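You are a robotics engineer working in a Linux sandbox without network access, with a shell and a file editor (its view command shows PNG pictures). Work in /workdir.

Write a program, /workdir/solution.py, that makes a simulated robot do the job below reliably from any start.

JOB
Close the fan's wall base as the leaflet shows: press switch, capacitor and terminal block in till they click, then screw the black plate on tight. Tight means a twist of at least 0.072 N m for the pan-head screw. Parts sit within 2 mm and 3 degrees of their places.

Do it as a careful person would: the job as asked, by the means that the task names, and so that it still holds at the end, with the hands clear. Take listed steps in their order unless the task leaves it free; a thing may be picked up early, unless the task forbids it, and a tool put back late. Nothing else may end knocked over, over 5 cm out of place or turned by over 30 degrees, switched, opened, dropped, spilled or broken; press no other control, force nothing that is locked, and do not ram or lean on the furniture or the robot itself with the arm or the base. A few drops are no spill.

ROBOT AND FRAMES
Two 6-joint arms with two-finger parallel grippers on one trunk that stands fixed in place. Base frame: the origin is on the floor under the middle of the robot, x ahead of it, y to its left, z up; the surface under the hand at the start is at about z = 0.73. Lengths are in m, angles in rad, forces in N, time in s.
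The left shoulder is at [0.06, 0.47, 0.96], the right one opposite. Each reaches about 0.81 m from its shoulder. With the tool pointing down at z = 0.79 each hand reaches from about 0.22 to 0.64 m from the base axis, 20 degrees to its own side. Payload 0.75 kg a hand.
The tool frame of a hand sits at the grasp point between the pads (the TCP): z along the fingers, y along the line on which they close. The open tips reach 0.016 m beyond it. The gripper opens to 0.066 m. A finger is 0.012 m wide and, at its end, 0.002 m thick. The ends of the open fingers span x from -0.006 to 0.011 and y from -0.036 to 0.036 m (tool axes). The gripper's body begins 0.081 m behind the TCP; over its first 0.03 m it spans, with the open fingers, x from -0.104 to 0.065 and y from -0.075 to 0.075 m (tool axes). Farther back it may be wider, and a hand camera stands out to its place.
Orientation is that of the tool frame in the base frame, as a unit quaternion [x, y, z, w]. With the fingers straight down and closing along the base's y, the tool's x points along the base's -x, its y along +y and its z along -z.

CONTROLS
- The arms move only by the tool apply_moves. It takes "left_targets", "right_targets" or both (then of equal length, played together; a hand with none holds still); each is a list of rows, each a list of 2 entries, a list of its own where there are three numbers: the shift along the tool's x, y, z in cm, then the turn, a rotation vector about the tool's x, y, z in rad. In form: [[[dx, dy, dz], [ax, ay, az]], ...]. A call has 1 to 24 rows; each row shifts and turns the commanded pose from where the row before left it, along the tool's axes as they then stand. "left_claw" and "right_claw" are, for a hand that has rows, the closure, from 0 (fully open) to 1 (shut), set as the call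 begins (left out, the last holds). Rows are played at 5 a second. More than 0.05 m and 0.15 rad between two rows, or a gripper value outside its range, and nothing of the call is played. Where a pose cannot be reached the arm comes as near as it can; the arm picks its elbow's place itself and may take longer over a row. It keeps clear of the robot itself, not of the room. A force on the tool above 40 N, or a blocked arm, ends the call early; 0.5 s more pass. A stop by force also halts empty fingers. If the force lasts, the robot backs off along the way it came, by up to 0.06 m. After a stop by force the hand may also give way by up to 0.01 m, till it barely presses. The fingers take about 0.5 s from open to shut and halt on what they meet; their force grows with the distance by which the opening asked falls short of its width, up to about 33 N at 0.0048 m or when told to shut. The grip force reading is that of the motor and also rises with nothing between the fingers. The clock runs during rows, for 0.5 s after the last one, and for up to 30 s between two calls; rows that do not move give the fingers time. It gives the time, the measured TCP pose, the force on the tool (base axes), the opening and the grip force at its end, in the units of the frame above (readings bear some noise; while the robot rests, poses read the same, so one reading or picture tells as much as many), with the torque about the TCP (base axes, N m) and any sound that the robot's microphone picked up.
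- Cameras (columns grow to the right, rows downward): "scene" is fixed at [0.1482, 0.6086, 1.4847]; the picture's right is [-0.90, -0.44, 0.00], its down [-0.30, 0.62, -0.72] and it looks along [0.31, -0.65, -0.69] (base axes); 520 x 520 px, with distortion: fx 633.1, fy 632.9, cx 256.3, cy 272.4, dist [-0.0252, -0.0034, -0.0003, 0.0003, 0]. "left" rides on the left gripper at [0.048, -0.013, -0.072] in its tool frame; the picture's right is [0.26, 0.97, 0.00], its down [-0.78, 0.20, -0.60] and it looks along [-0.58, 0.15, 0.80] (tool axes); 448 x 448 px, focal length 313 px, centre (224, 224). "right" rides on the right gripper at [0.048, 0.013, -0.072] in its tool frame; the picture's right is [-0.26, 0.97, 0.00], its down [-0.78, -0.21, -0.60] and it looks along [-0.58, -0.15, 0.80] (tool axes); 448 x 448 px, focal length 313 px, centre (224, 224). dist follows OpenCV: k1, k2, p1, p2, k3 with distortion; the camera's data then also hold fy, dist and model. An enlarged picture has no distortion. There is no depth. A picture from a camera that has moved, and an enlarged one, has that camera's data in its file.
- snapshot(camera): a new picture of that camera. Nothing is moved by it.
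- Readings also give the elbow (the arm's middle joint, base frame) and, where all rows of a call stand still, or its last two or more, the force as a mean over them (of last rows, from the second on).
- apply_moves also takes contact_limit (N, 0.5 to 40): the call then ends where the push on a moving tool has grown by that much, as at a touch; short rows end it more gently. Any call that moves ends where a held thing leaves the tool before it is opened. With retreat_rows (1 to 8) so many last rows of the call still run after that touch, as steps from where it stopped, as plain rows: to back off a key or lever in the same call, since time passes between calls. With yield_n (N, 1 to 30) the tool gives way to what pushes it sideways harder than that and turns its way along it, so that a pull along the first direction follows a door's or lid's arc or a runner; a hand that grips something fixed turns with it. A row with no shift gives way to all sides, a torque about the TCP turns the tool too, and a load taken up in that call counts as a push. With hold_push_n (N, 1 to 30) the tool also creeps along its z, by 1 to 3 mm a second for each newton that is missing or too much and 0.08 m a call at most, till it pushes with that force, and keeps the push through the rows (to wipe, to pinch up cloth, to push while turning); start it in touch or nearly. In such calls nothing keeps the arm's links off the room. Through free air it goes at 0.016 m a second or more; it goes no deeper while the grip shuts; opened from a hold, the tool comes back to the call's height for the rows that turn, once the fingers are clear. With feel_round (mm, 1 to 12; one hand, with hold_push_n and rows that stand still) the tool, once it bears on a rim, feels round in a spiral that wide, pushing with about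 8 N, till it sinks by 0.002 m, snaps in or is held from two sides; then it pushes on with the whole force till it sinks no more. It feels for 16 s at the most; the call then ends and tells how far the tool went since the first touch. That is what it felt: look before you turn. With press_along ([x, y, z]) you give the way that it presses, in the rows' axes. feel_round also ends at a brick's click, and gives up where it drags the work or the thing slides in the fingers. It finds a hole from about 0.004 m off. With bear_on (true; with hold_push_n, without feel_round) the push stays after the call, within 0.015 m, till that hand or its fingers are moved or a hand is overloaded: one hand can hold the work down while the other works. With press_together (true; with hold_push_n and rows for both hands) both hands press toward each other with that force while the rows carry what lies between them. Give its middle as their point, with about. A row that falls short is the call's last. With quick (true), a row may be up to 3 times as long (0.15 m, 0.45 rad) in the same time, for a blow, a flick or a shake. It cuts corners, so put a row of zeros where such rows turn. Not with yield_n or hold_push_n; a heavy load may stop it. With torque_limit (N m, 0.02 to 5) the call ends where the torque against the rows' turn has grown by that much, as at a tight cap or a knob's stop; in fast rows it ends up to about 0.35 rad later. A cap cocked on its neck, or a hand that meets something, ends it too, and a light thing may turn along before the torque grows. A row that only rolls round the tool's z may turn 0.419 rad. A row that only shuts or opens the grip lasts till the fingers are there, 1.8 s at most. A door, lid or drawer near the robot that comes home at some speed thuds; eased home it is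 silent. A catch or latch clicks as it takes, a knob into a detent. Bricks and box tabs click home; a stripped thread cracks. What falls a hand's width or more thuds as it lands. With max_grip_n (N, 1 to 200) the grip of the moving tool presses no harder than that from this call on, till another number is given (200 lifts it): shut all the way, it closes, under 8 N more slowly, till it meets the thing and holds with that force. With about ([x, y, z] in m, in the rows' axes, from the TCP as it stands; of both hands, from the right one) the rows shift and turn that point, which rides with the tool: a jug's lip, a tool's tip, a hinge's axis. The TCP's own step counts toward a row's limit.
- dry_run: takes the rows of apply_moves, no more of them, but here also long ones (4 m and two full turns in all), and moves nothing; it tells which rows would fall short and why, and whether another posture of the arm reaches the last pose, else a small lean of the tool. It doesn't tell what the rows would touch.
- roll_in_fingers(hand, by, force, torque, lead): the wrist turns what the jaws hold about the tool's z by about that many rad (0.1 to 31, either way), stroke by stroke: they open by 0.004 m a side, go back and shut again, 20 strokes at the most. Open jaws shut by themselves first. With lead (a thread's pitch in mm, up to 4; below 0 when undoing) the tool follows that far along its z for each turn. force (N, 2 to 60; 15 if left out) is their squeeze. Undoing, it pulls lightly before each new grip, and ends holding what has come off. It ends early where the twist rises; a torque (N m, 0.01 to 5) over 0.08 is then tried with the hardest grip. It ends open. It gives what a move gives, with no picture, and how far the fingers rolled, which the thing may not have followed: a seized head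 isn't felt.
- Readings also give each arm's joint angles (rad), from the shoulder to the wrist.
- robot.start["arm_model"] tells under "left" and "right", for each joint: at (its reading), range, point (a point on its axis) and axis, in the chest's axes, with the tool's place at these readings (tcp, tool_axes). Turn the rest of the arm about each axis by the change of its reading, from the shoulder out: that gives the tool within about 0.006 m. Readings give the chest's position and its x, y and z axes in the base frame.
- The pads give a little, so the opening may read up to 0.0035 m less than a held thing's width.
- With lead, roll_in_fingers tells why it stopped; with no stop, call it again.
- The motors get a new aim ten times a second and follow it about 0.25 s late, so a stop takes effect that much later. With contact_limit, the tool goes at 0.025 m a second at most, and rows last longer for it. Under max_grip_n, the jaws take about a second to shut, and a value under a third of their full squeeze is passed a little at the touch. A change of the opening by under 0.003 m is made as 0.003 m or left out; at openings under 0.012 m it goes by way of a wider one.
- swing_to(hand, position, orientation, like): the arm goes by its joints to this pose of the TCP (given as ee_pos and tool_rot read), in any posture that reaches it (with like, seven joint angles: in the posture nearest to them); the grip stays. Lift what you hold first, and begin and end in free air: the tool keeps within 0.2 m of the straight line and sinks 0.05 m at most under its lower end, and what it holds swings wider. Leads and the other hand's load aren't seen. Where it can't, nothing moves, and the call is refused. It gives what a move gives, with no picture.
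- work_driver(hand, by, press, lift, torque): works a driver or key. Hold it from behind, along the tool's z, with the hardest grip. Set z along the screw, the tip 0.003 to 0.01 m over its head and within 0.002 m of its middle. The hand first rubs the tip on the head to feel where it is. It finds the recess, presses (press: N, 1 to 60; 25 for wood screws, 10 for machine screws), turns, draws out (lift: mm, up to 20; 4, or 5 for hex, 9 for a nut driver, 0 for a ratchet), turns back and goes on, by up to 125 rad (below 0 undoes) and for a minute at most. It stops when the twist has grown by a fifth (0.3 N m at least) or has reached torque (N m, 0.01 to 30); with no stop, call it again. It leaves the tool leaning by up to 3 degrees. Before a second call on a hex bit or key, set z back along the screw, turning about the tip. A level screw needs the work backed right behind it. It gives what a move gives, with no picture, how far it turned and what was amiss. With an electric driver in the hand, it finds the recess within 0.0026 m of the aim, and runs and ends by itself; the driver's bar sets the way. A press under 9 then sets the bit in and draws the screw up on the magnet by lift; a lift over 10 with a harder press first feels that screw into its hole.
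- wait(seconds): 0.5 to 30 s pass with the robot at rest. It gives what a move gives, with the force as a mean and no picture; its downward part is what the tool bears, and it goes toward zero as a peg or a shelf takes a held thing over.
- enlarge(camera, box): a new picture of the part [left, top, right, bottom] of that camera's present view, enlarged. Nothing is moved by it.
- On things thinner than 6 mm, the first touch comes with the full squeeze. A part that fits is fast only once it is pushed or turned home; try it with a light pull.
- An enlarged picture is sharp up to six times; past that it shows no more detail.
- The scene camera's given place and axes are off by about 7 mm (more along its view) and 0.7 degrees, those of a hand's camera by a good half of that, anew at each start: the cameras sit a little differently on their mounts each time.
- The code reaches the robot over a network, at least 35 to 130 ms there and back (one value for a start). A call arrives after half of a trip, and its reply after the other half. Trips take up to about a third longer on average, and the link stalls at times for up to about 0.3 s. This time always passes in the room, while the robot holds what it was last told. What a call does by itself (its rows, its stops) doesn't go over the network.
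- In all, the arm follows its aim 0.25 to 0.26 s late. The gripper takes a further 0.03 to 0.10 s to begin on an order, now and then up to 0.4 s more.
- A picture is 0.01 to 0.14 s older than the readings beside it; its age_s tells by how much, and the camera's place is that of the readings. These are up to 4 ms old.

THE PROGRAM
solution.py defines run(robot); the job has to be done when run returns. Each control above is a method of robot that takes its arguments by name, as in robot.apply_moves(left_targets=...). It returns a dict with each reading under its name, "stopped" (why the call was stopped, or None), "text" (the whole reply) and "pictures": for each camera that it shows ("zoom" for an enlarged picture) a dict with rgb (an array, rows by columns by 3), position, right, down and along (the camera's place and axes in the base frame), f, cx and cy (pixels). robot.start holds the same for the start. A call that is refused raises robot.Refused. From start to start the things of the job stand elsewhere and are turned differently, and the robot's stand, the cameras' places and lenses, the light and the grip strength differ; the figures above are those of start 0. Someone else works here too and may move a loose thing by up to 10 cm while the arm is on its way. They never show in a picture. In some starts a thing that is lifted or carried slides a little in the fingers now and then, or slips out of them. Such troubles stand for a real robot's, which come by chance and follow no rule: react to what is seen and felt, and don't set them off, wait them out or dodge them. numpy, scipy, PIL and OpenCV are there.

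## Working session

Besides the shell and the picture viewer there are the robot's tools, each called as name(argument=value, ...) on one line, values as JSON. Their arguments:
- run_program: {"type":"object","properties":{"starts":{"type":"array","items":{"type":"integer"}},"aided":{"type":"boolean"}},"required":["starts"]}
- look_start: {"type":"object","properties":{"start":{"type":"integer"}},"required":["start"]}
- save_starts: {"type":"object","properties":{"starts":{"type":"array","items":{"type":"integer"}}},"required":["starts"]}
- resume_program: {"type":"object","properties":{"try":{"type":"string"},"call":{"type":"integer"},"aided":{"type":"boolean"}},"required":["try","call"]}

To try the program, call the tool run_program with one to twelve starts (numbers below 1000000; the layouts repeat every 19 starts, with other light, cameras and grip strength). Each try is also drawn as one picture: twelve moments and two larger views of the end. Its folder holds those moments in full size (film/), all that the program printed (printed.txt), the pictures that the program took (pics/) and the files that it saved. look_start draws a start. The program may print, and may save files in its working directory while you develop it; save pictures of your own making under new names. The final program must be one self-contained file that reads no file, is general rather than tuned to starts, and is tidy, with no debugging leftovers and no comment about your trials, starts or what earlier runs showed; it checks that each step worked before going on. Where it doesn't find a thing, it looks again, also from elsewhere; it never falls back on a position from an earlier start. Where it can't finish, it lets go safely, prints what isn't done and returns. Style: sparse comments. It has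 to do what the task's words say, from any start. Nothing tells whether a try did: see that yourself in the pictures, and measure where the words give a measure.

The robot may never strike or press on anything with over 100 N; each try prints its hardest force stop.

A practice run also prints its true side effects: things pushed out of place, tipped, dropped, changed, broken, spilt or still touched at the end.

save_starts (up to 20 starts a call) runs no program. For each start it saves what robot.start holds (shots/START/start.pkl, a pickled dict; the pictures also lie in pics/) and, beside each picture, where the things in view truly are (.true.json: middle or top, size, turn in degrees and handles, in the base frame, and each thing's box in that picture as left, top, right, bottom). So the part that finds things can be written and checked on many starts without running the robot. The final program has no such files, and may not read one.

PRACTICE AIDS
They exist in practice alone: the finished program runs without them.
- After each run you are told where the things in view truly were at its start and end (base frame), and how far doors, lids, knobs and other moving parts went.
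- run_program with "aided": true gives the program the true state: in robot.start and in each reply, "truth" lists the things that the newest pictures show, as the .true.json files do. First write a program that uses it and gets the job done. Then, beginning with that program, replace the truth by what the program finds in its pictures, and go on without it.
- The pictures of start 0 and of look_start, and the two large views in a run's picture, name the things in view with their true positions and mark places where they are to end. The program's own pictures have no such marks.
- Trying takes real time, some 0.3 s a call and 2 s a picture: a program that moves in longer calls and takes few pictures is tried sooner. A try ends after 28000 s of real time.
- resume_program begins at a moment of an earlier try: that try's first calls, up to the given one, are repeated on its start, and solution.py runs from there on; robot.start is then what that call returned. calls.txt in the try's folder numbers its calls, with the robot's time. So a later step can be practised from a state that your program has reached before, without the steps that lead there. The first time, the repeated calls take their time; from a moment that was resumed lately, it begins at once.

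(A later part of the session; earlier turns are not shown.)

```bash
cd /workdir && ls && wc -l lib/*.py
```

```text
build.py
chk.py
ed.py
lib
lib_bak_034
mk.py
mont.py
pics
runs
shots
solution.py
src
start0
tmp
   118 lib/a_geom.py
   147 lib/b_arm.py
   285 lib/c_vision.py
    66 lib/d_things.py
   159 lib/d_types.py
    80 lib/e_world.py
   321 lib/f_rig.py
   174 lib/g_bench.py
   181 lib/h_hand.py
   182 lib/i_plate.py
   208 lib/i_screws.py
   220 lib/j_job.py
    64 lib/z_dev.py
  2205 total
```

```bash
cd /workdir && cat lib/a_geom.py lib/b_arm.py lib/f_rig.py
```

```text
"""Closes the fan's wall base: three parts pressed in, the plate laid on and screwed tight."""
import itertools
import re

import cv2
import numpy as np
from scipy.linalg import block_diag
from scipy.spatial.transform import Rotation

MM = 1e-3
DEG = np.pi / 180
X, Y, Z = np.eye(3)
TABLE = 0.73


class Trouble(Exception):
    """A step that did not work."""


# Geometry

def rot(v):
    return cv2.Rodrigues(np.asarray(v, float))[0]


def frame(p=(0, 0, 0), R=np.eye(3)):
    T = np.eye(4)
    T[:3, :3], T[:3, 3] = R, p
    return T


def flat_frame(x, y, yaw=0.0, z=TABLE):
    return frame((x, y, z), rot(Z * yaw))


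def from_twist(x):
    return frame(x[:3], rot(x[3:]))


def twist(T):
    return np.r_[T[:3, 3], Rotation.from_matrix(T[:3, :3]).as_rotvec()]


def inv(T):
    return np.linalg.inv(T)


def carry(T, points):
    return np.asarray(points) @ np.swapaxes(T[..., :3, :3], -1, -2) + (T[:3, 3] if T.ndim == 2 else T[:, None, :3, 3])


def moved(T, by):
    T = T.copy()
    T[..., :3, 3] += by
    return T


def blend(A, B, share):
    return A @ from_twist(twist(inv(A) @ B) * share)


def yaw_of(T):
    return np.arctan2(T[1, 0], T[0, 0])


def norm(v):
    return np.linalg.norm(v, axis=-1)


def unit(v):
    return v / (norm(v)[..., None] + 1e-12)


def angle(a, b):
    return np.arccos(np.clip((unit(a) * unit(b)).sum(-1), -1, 1))


def wrap(a):
    return (a + np.pi) % (2 * np.pi) - np.pi


def heading(a):
    return np.array([np.cos(a), np.sin(a), 0.0])


def box(xs, ys, zs):
    """Corners of a box given in mm."""
    return np.array(list(itertools.product(xs, ys, zs))) * MM


def drum(radius, zs, x=0, y=0, n=24):
    """Corners of an upright cylinder given in mm."""
    a = np.arange(n) * 2 * np.pi / n
    return np.vstack([np.c_[x + radius * np.cos(a), y + radius * np.sin(a), np.full(n, z)] for z in zs]) * MM


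def line(a, b, n):
    """Points and tangents along a straight edge given in mm."""
    a, b = np.array(a) * MM, np.array(b) * MM
    return np.c_[a + (b - a) * ((np.arange(n) + 0.5) / n)[:, None], np.tile(unit(b - a), (n, 1))]


def arc(centre, radius, n, start=0.0, end=2 * np.pi):
    a = start + (end - start) * (np.arange(n) + 0.5) / n
    return np.c_[(centre + radius * np.c_[np.cos(a), np.sin(a), 0 * a]) * MM, -np.sin(a), np.cos(a), 0 * a]


def outline(corners, n):
    return np.vstack([line(a, b, n) for a, b in zip(corners, np.roll(corners, -1, 0))])


def oblong(x, y, z, half_x, half_y, n):
    return outline([(x + a * half_x, y + b * half_y, z) for a, b in ((1, -1), (1, 1), (-1, 1), (-1, -1))], n)


def reverse(edges):
    return edges * [1, 1, 1, -1, -1, -1]

# The arms

LOW = np.array([-3.054, -1.815, 0.42, -3.054, 0.25, -3.054])
HIGH = np.array([3.054, 1.2217, 3.1067, 3.054, 2.199, 3.054])
STIFFNESS = np.array([200, 360, 330, 105, 100, 25.0])
SAG = np.array([0, 2.8, 3.0, 9.5, 9.8, 18]) * 1e-3
STICTION = np.array([5.2, 8, 9.7, 2.6, 2.8, 4]) * 1e-3
UPPER_ARM, FOREARM, HAND = np.array([0.05955, 0, 0.3]), 0.3, 0.1997
MOUNTS = {"left": (0.0483, -0.0128, -0.0729, -0.5440, -0.4187, 1.2639),
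          "right": (0.0483, 0.0128, -0.0726, -0.4487, -0.5825, 1.7595)}
WIDEST = 0.066
LIMB_POINTS = 9
TIP = np.array([3.7, 0, 15.4]) * MM
DOWN = np.diag([-1.0, 1, -1])


def leaning(toward, lean, roll=0.0):
    """Tool axes: pointing down, leaning toward a heading, rolled about the fingers."""
    return rot(Z * toward) @ rot(-Y * lean) @ DOWN @ rot(Z * roll)


class Arm:
    """Kinematics and servo model of one arm. Its joint vectors are the motors' readings."""

    def __init__(self, side, start):
        self.side = side
        self.sign = -1.0 if side == "left" else 1.0
        self.shoulder = np.array(start["chest position"]) + (0.06, -0.47 * self.sign, 0)
        self.mount = from_twist(np.array(MOUNTS[side]))
        self.errors = np.r_[np.zeros(13), 0.2 * self.sign, 0, -3.3 * self.sign, -0.8, 0, 0] * 1e-3
        self.white, self.f = np.ones(3, np.float32), start["pictures"][side]["f"]
        self.trim, self.lead = np.zeros((3, 6)), np.zeros(6)
        self.held, self.lens_found = None, False
        self.read(start)
        self.command = self.q.copy()

    def chain(self, q):
        """Joint axes, points on them and the tool's pose."""
        R, p = np.eye(3), self.shoulder
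        axes, points = [], []
        links = (0 * Z, UPPER_ARM, FOREARM * Z, 0 * Z, 0 * Z, HAND * Z)
        for a, axis, link in zip(q, (self.sign * Z, Y, Y, self.sign * Z, Y, self.sign * Z), links):
            axes.append(R @ axis)
            points.append(p)
            R = R @ rot(axis * a)
            p = p + R @ link
        return np.array(axes), np.array(points), frame(p, R)

    def jacobian(self, q, point=(0, 0, 0)):
        axes, points, T = self.chain(q)
        return np.c_[np.cross(axes, carry(T, point) - points), axes].T

    def weight(self, q):
        """Gravity's torque on each joint."""
        axes, p, T = self.chain(q)
        mass = np.array([0, 0.79, 0.32, 0.41, 0.115, 0.6])
        centres = np.array([p[0], p[1] + 0.68 * (p[2] - p[1]), p[2] + 0.35 * (p[3] - p[2]), p[2] + 0.84 * (p[3] - p[2]),
                            p[3] + 0.047 * T[:3, 2], carry(T, (-0.022, 0, -0.09))])
        moment = np.cumsum((mass[:, None] * centres)[::-1], 0)[::-1] - np.cumsum(mass[::-1])[::-1, None] * p
        return -9.81 * (moment[:, 1] * axes[:, 0] - moment[:, 0] * axes[:, 1])

    def solve(self, T):
        """True joint angles for one or many poses, NaN beyond reach."""
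        R = T[..., :3, :3]
        w = T[..., :3, 3] - HAND * R[..., 2] - self.shoulder - self.errors[18] * Z
        a, b, crank = norm(UPPER_ARM), FOREARM, np.arctan2(UPPER_ARM[0], UPPER_ARM[2])
        cosine = ((w ** 2).sum(-1) - a * a - b * b) / (2 * a * b)
        bend = np.arccos(np.where(abs(cosine) <= 1, cosine, np.nan))
        pan = np.arctan2(w[..., 1], w[..., 0])
        rise = np.arctan2(norm(w[..., :2]), w[..., 2]) - np.arctan2(b * np.sin(bend), a + b * np.cos(bend))
        pitch = rise + bend
        along = np.stack([np.cos(pan) * np.sin(pitch), np.sin(pan) * np.sin(pitch), np.cos(pitch)], -1)
        across = np.stack([-np.sin(pan), np.cos(pan), 0 * pan], -1)
        M = np.stack([np.cross(across, along), across, along], -2) @ R
        return np.stack([self.sign * pan, rise - crank, bend + crank, self.sign * np.arctan2(M[..., 1, 2], M[..., 0, 2]),
                         np.arccos(np.clip(M[..., 2, 2], -1, 1)), self.sign * np.arctan2(M[..., 2, 1], -M[..., 2, 0])], -1)

    def slack(self, T):
        """How far the poses lie from the nearest joint limit; negative beyond reach."""
        q = self.solve(T) - self.errors[:6]
        return np.nan_to_num(np.minimum(q - LOW, HIGH - q).min(-1), nan=-1.0)

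    def joints(self, T):
        if self.slack(T) < 0:
            raise Trouble(f"a place is beyond the {self.side} arm's reach")
        q = self.solve(T)
        return q - self.errors[:6] - self.errors[6:12] * self.weight(q - self.errors[:6])

    def pose(self, q=None, errors=None):
        """Where the tool truly is at these readings."""
        q = self.q if q is None else q
        e = self.errors if errors is None else errors
        return moved(self.chain(q + e[:6] + e[6:12] * self.weight(q))[2], e[18] * Z)

    def limbs(self, q):
        """Points along the middle of the forearm and the wrist."""
        _, p, T = self.chain(q + self.errors[:6])
        return np.vstack([np.linspace(p[2], p[3], LIMB_POINTS - 2), p[3] + np.outer([0.04, 0.08], T[:3, 2])])

    def lens(self, errors=None):
        return moved(from_twist((self.errors if errors is None else errors)[12:18]) @ moved(self.mount, -TIP), TIP)

    def read(self, reply):
        """Take the coarse joint readings and sharpen them with the tool's reading."""
        q = np.delete(reply[self.side + "_joint angles"], 2)
        T = self.chain(q)[2]
        turn = (Rotation.from_quat(reply[self.side + "_tool_rot"]) * Rotation.from_matrix(T[:3, :3].T)).as_rotvec()
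        weights = np.repeat([8, 0.5], 3)
        miss = np.r_[reply[self.side + "_ee_pos"] - T[:3, 3], turn] * weights
        J = self.jacobian(q) * weights[:, None]
        self.q = q + np.linalg.solve(J.T @ J + np.eye(6), J.T @ miss)
        self.gap = reply[self.side + "_finger_gap"]
        self.squeeze = reply[self.side + "_gripper_force"]

    def band(self, q):
        """How far a command leads each joint before friction lets it move."""
        return STICTION + np.array([0, 0.9e-3, 0, 0, 0, 0]) * abs(self.weight(q))

    def aim(self, q, way):
        """The command under which the joints come to rest at q, each arriving the given way."""
        return q - SAG * self.weight(q) + way * self.band(q) + self.trim[way.astype(int), np.arange(6)]

    def rows_to(self, command):
        """How many rows it takes to get to a command."""
        if np.array_equal(command[:5], self.command[:5]):
            return 1 + int(abs(command[5] - self.command[5]) / 0.4)
        step = twist(inv(self.chain(self.command)[2]) @ self.chain(command)[2])
        return 1 + int(max(norm(step[:3]) / 0.04, norm(step[3:]) / 0.12))

    def shift_for(self, step, point):
        """The plain shift of the command that carries a point of the tool by a small step."""
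        slope, J, band = np.linalg.inv(self.jacobian(self.command))[:, :3], self.jacobian(self.q, point), self.band(self.q)
        best = step
        for pitch in (1.2, 0.4, 0.12):
            shifts = best + pitch * MM * np.array(list(itertools.product(range(-7, 8), repeat=3)))
            lead = self.lead + shifts @ slope.T
            going = (lead - np.clip(lead, -band, band)) @ J.T
            cost = norm(going[:, :3] - step) + 0.012 * norm(going[:, 3:]) + 0.03 * norm(shifts - step)
            best = shifts[cost.argmin()]
        return best

    def learn(self, q, way):
        """Trim the servo model by what the last free move fell short."""
        miss = np.clip(q - self.q, -0.006, 0.006)
        self.trim[way.astype(int), np.arange(6)] += 0.7 * miss * (way != 0)
        self.trim = np.clip(self.trim, -0.012, 0.012)

# The robot: moving, looking, and calibrating both arms on the housing

ARM_SPREAD = np.r_[0.025, 0.02, 0.03, 0.05, 0.035, 0.07, 0, 0.001, 0.001, 0.004, 0.004, 0.01,
                   np.full(3, 0.3 * MM), np.full(3, 0.003), 1.5 * MM]
JITTER = np.repeat([[0.4 * MM, 0.0015, 0.1 * MM, 0.002], [0.4 * MM, 0.0015, 0.1 * MM, 0.0003]], 3, 1)
HOUSING, BOARD = 0, 1


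def parking(arm):
    return frame((0.34, -0.4 * arm.sign, 0.99), leaning(0.25 * arm.sign, 0))


class Shot:
    """The pictures that a hand's camera takes from one place."""

    def __init__(self, robot, arm):
        self.robot, self.arm, self.q, self.gap = robot, arm, arm.q.copy(), arm.gap
        self.tool = arm.pose()
        self.views = []

    def add(self, picture):
        view = View(picture, self.tool @ self.arm.lens(), self.arm.white)
        view.hide_fingers(self.tool, self.gap, 0.7 * MM)
        self.views.append(view)
        return view

    def whole(self):
        return self.add(self.robot.snapshot(camera=self.arm.side)["pictures"][self.arm.side])

    def zoom(self, point, radius):
        v = carry(inv(self.tool @ self.arm.lens()), point)
        f = self.arm.f / max(v[2], 0.02)
        half = int(np.clip(radius * f, 38, 224))
        left, top = (int(c) for c in np.clip(224 + f * v[:2] - half, 0, 448 - 2 * half))
        reply = self.robot.enlarge(camera=self.arm.side, box=[left, top, left + 2 * half, top + 2 * half])
        return self.add(reply["pictures"]["zoom"])

    def place(self, tool):
        self.tool = tool
        for view in self.views:
            view.pose = tool @ self.arm.lens()


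class Rig:
    def __init__(self, robot):
        self.robot = robot
        self.left, self.right = self.arms = Arm("left", robot.start), Arm("right", robot.start)
        self.places = np.array([(0.5, -0.1, 0.0)] * 2)
        self.doubt = np.diag(np.r_[ARM_SPREAD, ARM_SPREAD, np.zeros(6)] ** 2)
        self.unsettle(0.1, 0.2, MM)
        self.world = World()
        self.clicked = False

    @property
    def housing(self):
        return flat_frame(*self.places[HOUSING])

    @property
    def board(self):
        return flat_frame(*self.places[BOARD])

    def other(self, arm):
        return self.right if arm is self.left else self.left

    def take(self, reply):
        for arm in self.arms:
            arm.read(reply)
        self.clicked |= bool(re.search(r"heard:.*(snap|click)", reply["text"]))
        return reply

    def swing(self, arm, command):
        T = arm.chain(command)[2]
        self.take(self.robot.swing_to(hand=arm.side, position=T[:3, 3].tolist(), like=np.insert(command, 2, 0).tolist(),
                                      orientation=Rotation.from_matrix(T[:3, :3]).as_quat().tolist()))
        arm.command = command

    def reset(self, arm):
        """Give an arm a known command where it stands."""
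        try:
            self.swing(arm, arm.aim(arm.q, np.zeros(6)))
        except self.robot.Refused:
            arm.command = arm.q.copy()
        arm.lead = np.zeros(6)

    def play(self, paths, gap=None, rest=0, **options):
        """Run the arms' commands through lists of joint vectors, all of one length."""
        rows = {arm: [] for arm in paths}
        for commands in zip(*paths.values()):
            n = max(arm.rows_to(command) for arm, command in zip(paths, commands))
            for arm, command in zip(paths, commands):
                poses = [arm.chain(c)[2] for c in np.linspace(arm.command, command, n + 1)]
                rows[arm] += [(twist(inv(a) @ b).reshape(2, 3) * [[100], [1]]).round(8).tolist() for a, b in zip(poses, poses[1:])]
                arm.command = command
        for arm in paths:
            rows[arm] += [[[0, 0, 0], [0, 0, 0]]] * rest
            if gap is not None:
                options[arm.side + "_claw"] = float(np.clip(1 - gap / WIDEST, 0, 1))
        for i in range(0, len(rows[arm]), 24):
            reply = self.take(self.robot.apply_moves(**{a.side + "_targets": r[i:i + 24] for a, r in rows.items()}, **options))
            if reply["stopped"]:
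                for arm in paths:
                    self.reset(arm)
                raise Trouble(f"a move was stopped: {reply['stopped']}")
        return reply

    @staticmethod
    def commands(arm, course):
        """Commands that lead an arm along a course of readings, and the way each joint goes last."""
        commands, way, mark = [], np.zeros(6), arm.q.copy()
        for q in course:
            going = abs(q - mark) > 0.0008
            way, mark = np.where(going, np.sign(q - mark), way), np.where(going, q, mark)
            commands.append(np.where(way != 0, arm.aim(q, way), arm.command))
        return commands, way

    def follow(self, arm, course, free=True, **options):
        commands, way = self.commands(arm, course)
        reply = self.play({arm: commands}, **options)
        arm.lead = np.where(way != 0, way * arm.band(arm.q), arm.lead)
        if free:
            arm.learn(course[-1], way)
        return reply

    def glide(self, arm, T, pace=20 * MM, **options):
        """Move the tool straight to a pose, at a pace per row."""
        here = arm.pose()
        step = twist(inv(here) @ T)
        n = 1 + int(max(norm(step[:3]) / pace, norm(step[3:]) / 0.1))
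        return self.follow(arm, [arm.joints(blend(here, T, (i + 1) / n)) for i in range(n)], **options)

    def shift(self, arm, by, rows=1, **options):
        """Shift the command without turning it, which the arm follows most finely."""
        T, lag, q = moved(arm.chain(arm.command)[2], arm.errors[18] * Z), arm.command - arm.q, arm.q
        reply = self.play({arm: [arm.solve(moved(T, by * (i + 1) / rows)) for i in range(rows)]}, **options)
        band, gone = arm.band(q), arm.q - q
        arm.lead = np.where(abs(gone) > 0.0015, np.sign(gone) * band, np.clip(arm.lead + arm.command - arm.q - lag, -band, band))
        return reply

    def creep(self, arm, step, point=TIP, **options):
        by = arm.shift_for(step, point)
        return self.shift(arm, by, 1 + int(norm(by) / (3 * MM)), rest=1, **options)

    def settle(self, arm, goal, point=TIP, within=0.6 * MM, tries=4, height=0.5):
        """Bring a point of the tool to a place close by; height is the weight of a miss in z."""
        for _ in range(tries):
            miss = goal - carry(arm.pose(), point)
            if norm(miss * (1, 1, height)) < within:
                break
            self.creep(arm, 0.9 * miss, point)

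    def lower(self, arm, goal, point=TIP, within=0.8 * MM):
        """Bring a point of the tool straight down to a goal."""
        for height in (22, 16, 10, 5, 2):
            if carry(arm.pose(), point)[2] > goal[2] + (height + 2) * MM:
                self.settle(arm, goal + Z * height * MM, point, within * (1.2 + height / 10), 2)
        self.settle(arm, goal, point, within)

    def lean_on(self, arm, forces, point=TIP, start=None, rows=3):
        """Bear on what the tool touches with about these forces, one after the other."""
        q, commands = arm.q if start is None else start, [arm.command]
        for force in np.atleast_2d(forces):
            give = arm.jacobian(q, point)[:3].T @ force / STIFFNESS
            commands += list(np.linspace(commands[-1], arm.aim(q, np.sign(give) * (abs(give) > 0.002)) + give, rows + 1)[1:])
        arm.lead = np.clip(commands[-1] - arm.aim(q, np.zeros(6)), -arm.band(q), arm.band(q))
        return self.play({arm: commands[1:]}, rest=1)

    def wiggle(self, arm, push, point, start, sideways):
        """Bear down and nudge to all sides, so that a held thing finds its seat."""
        self.lean_on(arm, [sideways * heading(a) - Z * push for a in np.arange(9) * np.pi / 4] + [-Z * push], point, start, 2)

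    def jaws(self, arm, gap, **options):
        return self.play({arm: [arm.command]}, gap=gap, rest=2, **options)

    def find_lens(self, arm, picture):
        """Place a hand's camera on its gripper by the outline of the open fingers. Tells if they were seen."""
        view, edges = View(picture, arm.mount), finger_edges(arm.gap)
        T, _, share = fit(lambda *_: [("dark", edges)], [view], np.eye(4), spread_of(3 * MM, 0.007),
                          np.array([2, 1.5, 1, 0.6, 0.4, 0.3]) * MM, match_fingers(view, edges))
        log("lens", arm.side, twist(T) * 1000, share)  # dbg
        if share > 0.55:
            arm.mount, arm.lens_found = inv(T) @ arm.mount, True
        return arm.lens_found

    def state(self):
        return np.r_[self.left.errors, self.right.errors, self.places.ravel()]

    def sighted(self, shot, which, x):
        """A thing's pose in a shot's camera under a state; its slope by the state, and the scatter about it."""
        first = 19 * self.arms.index(shot.arm)
        own = np.r_[first:first + 19, np.arange(3) + 38 + 3 * which]
        middle = frame(Z * 0.05 * (which == HOUSING))

        def seen(v):
            camera = shot.arm.pose(shot.q, v[:19]) @ from_twist(v[22:28]) @ shot.arm.lens(v[:19])
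            return inv(camera) @ flat_frame(*v[19:22]) @ middle @ from_twist(v[28:]) @ inv(middle)

        v = np.r_[x[own], np.zeros(12)]
        T, J = seen(v), np.zeros((6, len(x)))
        slope = np.array([twist(inv(T) @ seen(v + d)) for d in np.eye(len(v)) * 1e-4]).T / 1e-4
        J[:, own] = slope[:, :22]
        return T, J, slope[:, 22:] * JITTER[which] ** 2 @ slope[:, 22:].T

    def register(self, shot, edges, which=HOUSING):
        """Fit the housing or the board in a shot, and correct its place and the arm's model. Tells if it was seen."""
        shot.place(shot.arm.pose(shot.q))
        _, J, scatter = self.sighted(shot, which, self.state())
        expected, spread = flat_frame(*self.places[which]), J @ self.doubt @ J.T + scatter
        unsure = np.sqrt(np.trace(spread[:2, :2]) + 0.01 * spread[5, 5])
        guess = find_shell(shot.views[0], expected, spread, unsure) if which == HOUSING and unsure > 4 * MM else None
        reaches = [r * MM for r in (7, 5, 4, 3, 2.5, 2, 1.5, 1, 0.7, 0.5) if r * MM < 3 * unsure + MM]
        T, information, share = fit(edges, shot.views, expected, spread, reaches, guess)
        surprise = twist(inv(expected) @ T)
        odd = np.sqrt(surprise @ np.linalg.solve(spread, surprise))
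        log("register", shot.arm.side, which, "unsure %.1f share %.2f odd %.1f" % (unsure / MM, share, odd))  # dbg
        if share < 0.5 or odd > 7:
            return False
        noise = np.linalg.inv(information + np.eye(6))
        self.sightings.append((shot, which, inv(shot.views[0].pose) @ T, noise))
        self.adjust()
        shot.place(flat_frame(*self.places[which]) @ inv(T) @ shot.tool)
        if len(self.sightings) > 14:
            self.unsettle(0, 0)
        return True

    def adjust(self):
        """Solve for the arms' errors and the places from the sightings since the things last moved."""
        x0, doubt = self.prior
        x = self.state()
        for _ in range(3):
            slopes, misses, noises = [], [], []
            for shot, which, seen, noise in self.sightings:
                T, J, scatter = self.sighted(shot, which, x)
                slopes.append(J)
                misses.append(twist(inv(T) @ seen))
                noises.append(noise + scatter)
            J = np.vstack(slopes)
            gain = doubt @ J.T @ np.linalg.inv(J @ doubt @ J.T + block_diag(*noises))
            step = x0 + gain @ (np.concatenate(misses) + J @ (x - x0)) - x
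            x = x + step
            if abs(step).max() < 0.003:
                break
        self.left.errors, self.right.errors, self.places = x[:19], x[19:38], x[38:].reshape(2, 3)
        self.doubt = doubt - gain @ J @ doubt

    def unsettle(self, shift, turn, play=0.0):
        """Allow for the board having slid with the housing, and for the housing's play in its cradle."""
        self.doubt = (self.doubt + self.doubt.T) / 2
        self.doubt[38:, 38:] += np.kron(np.ones((2, 2)), np.diag([shift, shift, turn]) ** 2)
        self.doubt[38:41, 38:41] += np.diag([play, play, play / 0.1]) ** 2
        self.prior, self.sightings = (self.state(), self.doubt), []

    def clearance(self, arm, q):
        """The room between an arm at these readings and all else."""
        other = self.other(arm)
        T = arm.pose(q)
        own, others = (np.vstack([a.limbs(j), carry(a.pose(j), BULK)]) for a, j in ((arm, q), (other, other.q)))
        room = [self.world.room(T[None], arm.gap)[0], self.world.above(own[:LIMB_POINTS], True).min() - 0.04,
                norm(own[:, None] - others).min() - 0.07]
        if arm.held is not None:
            room.append(self.world.above(carry(T, arm.held), True).min())
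        return min(room)

    def route(self, arm, goal):
        """A course of readings to a goal, raised at the shoulder where it has to be."""
        n = 5 + int(abs(goal - arm.q).max() / 0.1)
        share = np.arange(1, n + 1) / n
        ends = self.clearance(arm, arm.q), self.clearance(arm, goal)
        needed = np.minimum(0.025, np.minimum(ends[0] + 0.04 * share, ends[1] + 0.04 * (1 - share)) - 2 * MM)
        direct = arm.q + share[:, None] * (goal - arm.q)
        for rise in (0, 0.08, 0.16, 0.3, 0.5):
            lift = rise * np.eye(6)[1]
            if all(self.clearance(arm, q - lift) >= need for q, need in zip(direct, needed)):
                return list(direct) if rise == 0 else [arm.q - lift, *(direct - lift), goal - lift / 2, goal]
        raise Trouble(f"the {arm.side} arm finds no free way")

    def travel(self, arm, T, **options):
        self.follow(arm, self.route(arm, arm.joints(T)), **options)

    def rise(self, arm, height=0.045, pace=10 * MM):
        """Lift the tool, as straight up as the arm's reach allows."""
        T = arm.pose()
        inward = unit((arm.shoulder - T[:3, 3]) * (1, 1, 0))
        ways = [moved(T, height * (Z + k * inward)) for k in (0, 0.2, 0.5)] + [moved(T, Z * height / 2)]
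        self.glide(arm, next((way for way in ways if arm.slack(way) > 0), T), pace=pace, rest=1)

    def park(self, arm):
        if norm(twist(inv(parking(arm)) @ arm.pose())) > 0.05:
            self.travel(arm, parking(arm))

    def shadow(self, arm, target, sights):
        """Which sights to a target pass through a hand."""
        points = carry(inv(arm.pose()), target - sights[:, None] * np.arange(10, 160, 8)[:, None] * MM) - TIP
        return ((abs(points[..., 2] + 0.1) < 0.105) & (norm(points[..., :2]) < 0.015 - 0.7 * points[..., 2])).any(1)

    def vantage(self, arm, target, distance, side=(0, 0, 1), roll=None, avoid=(), pixel=(215, 190)):
        """The way to a place where the camera sees a target from about the given side, not along earlier sights."""
        sights = np.array([-Z] + [heading(a) * np.sin(b) - Z * np.cos(b)
                                  for b in np.arange(10, 71, 10) * DEG for a in np.arange(0, 360, 20) * DEG])
        cost = angle(-sights, np.array(side, float)) + sum(2 * np.maximum(0, 0.6 - angle(sights, sight)) for sight in avoid)
        cost += 2 * (self.world.hides(target, sights) | self.shadow(self.other(arm), target, sights))
        k, rolls, farther = (grid.ravel() for grid in np.meshgrid(range(len(sights)), np.arange(0, 360, 15) * DEG, (0, 0.04, 0.08)))
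        right = unit(np.cross(sights[k], np.c_[np.cos(rolls), np.sin(rolls), 0 * rolls]))
        T = np.tile(np.eye(4), (len(k), 1, 1))
        T[:, :3, :3] = np.stack([right, np.cross(sights[k], right), sights[k]], -1)
        T[:, :3, 3] = target - (distance + farther)[:, None] * sights[k]
        T = T @ from_twist(np.array([0, 0, 0, pixel[1] - 224, 224 - pixel[0], 0]) / 313) @ inv(arm.lens())
        slack, q = arm.slack(T), arm.solve(T)
        cost = cost[k] + 8 * farther + 0.05 * np.nan_to_num(abs(q - arm.q).sum(1)) - np.minimum(slack, 0.25)
        if roll is not None:
            cost += 0.5 * abs(wrap(rolls - roll))
        for k in np.argsort(cost + 100 * (slack < 0.08))[:1200]:
            if slack[k] >= 0.08 and self.clearance(arm, q[k] - arm.errors[:6]) > 0.02:
                try:
                    return self.route(arm, arm.joints(T[k]))
                except Trouble:
                    continue
        raise Trouble(f"the {arm.side} camera cannot be brought to look")

    def look(self, arm, target, distance, **wishes):
        self.follow(arm, self.vantage(arm, target, distance, **wishes), gap=None if arm.held is not None else WIDEST, rest=2)
        return Shot(self.robot, arm)
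```

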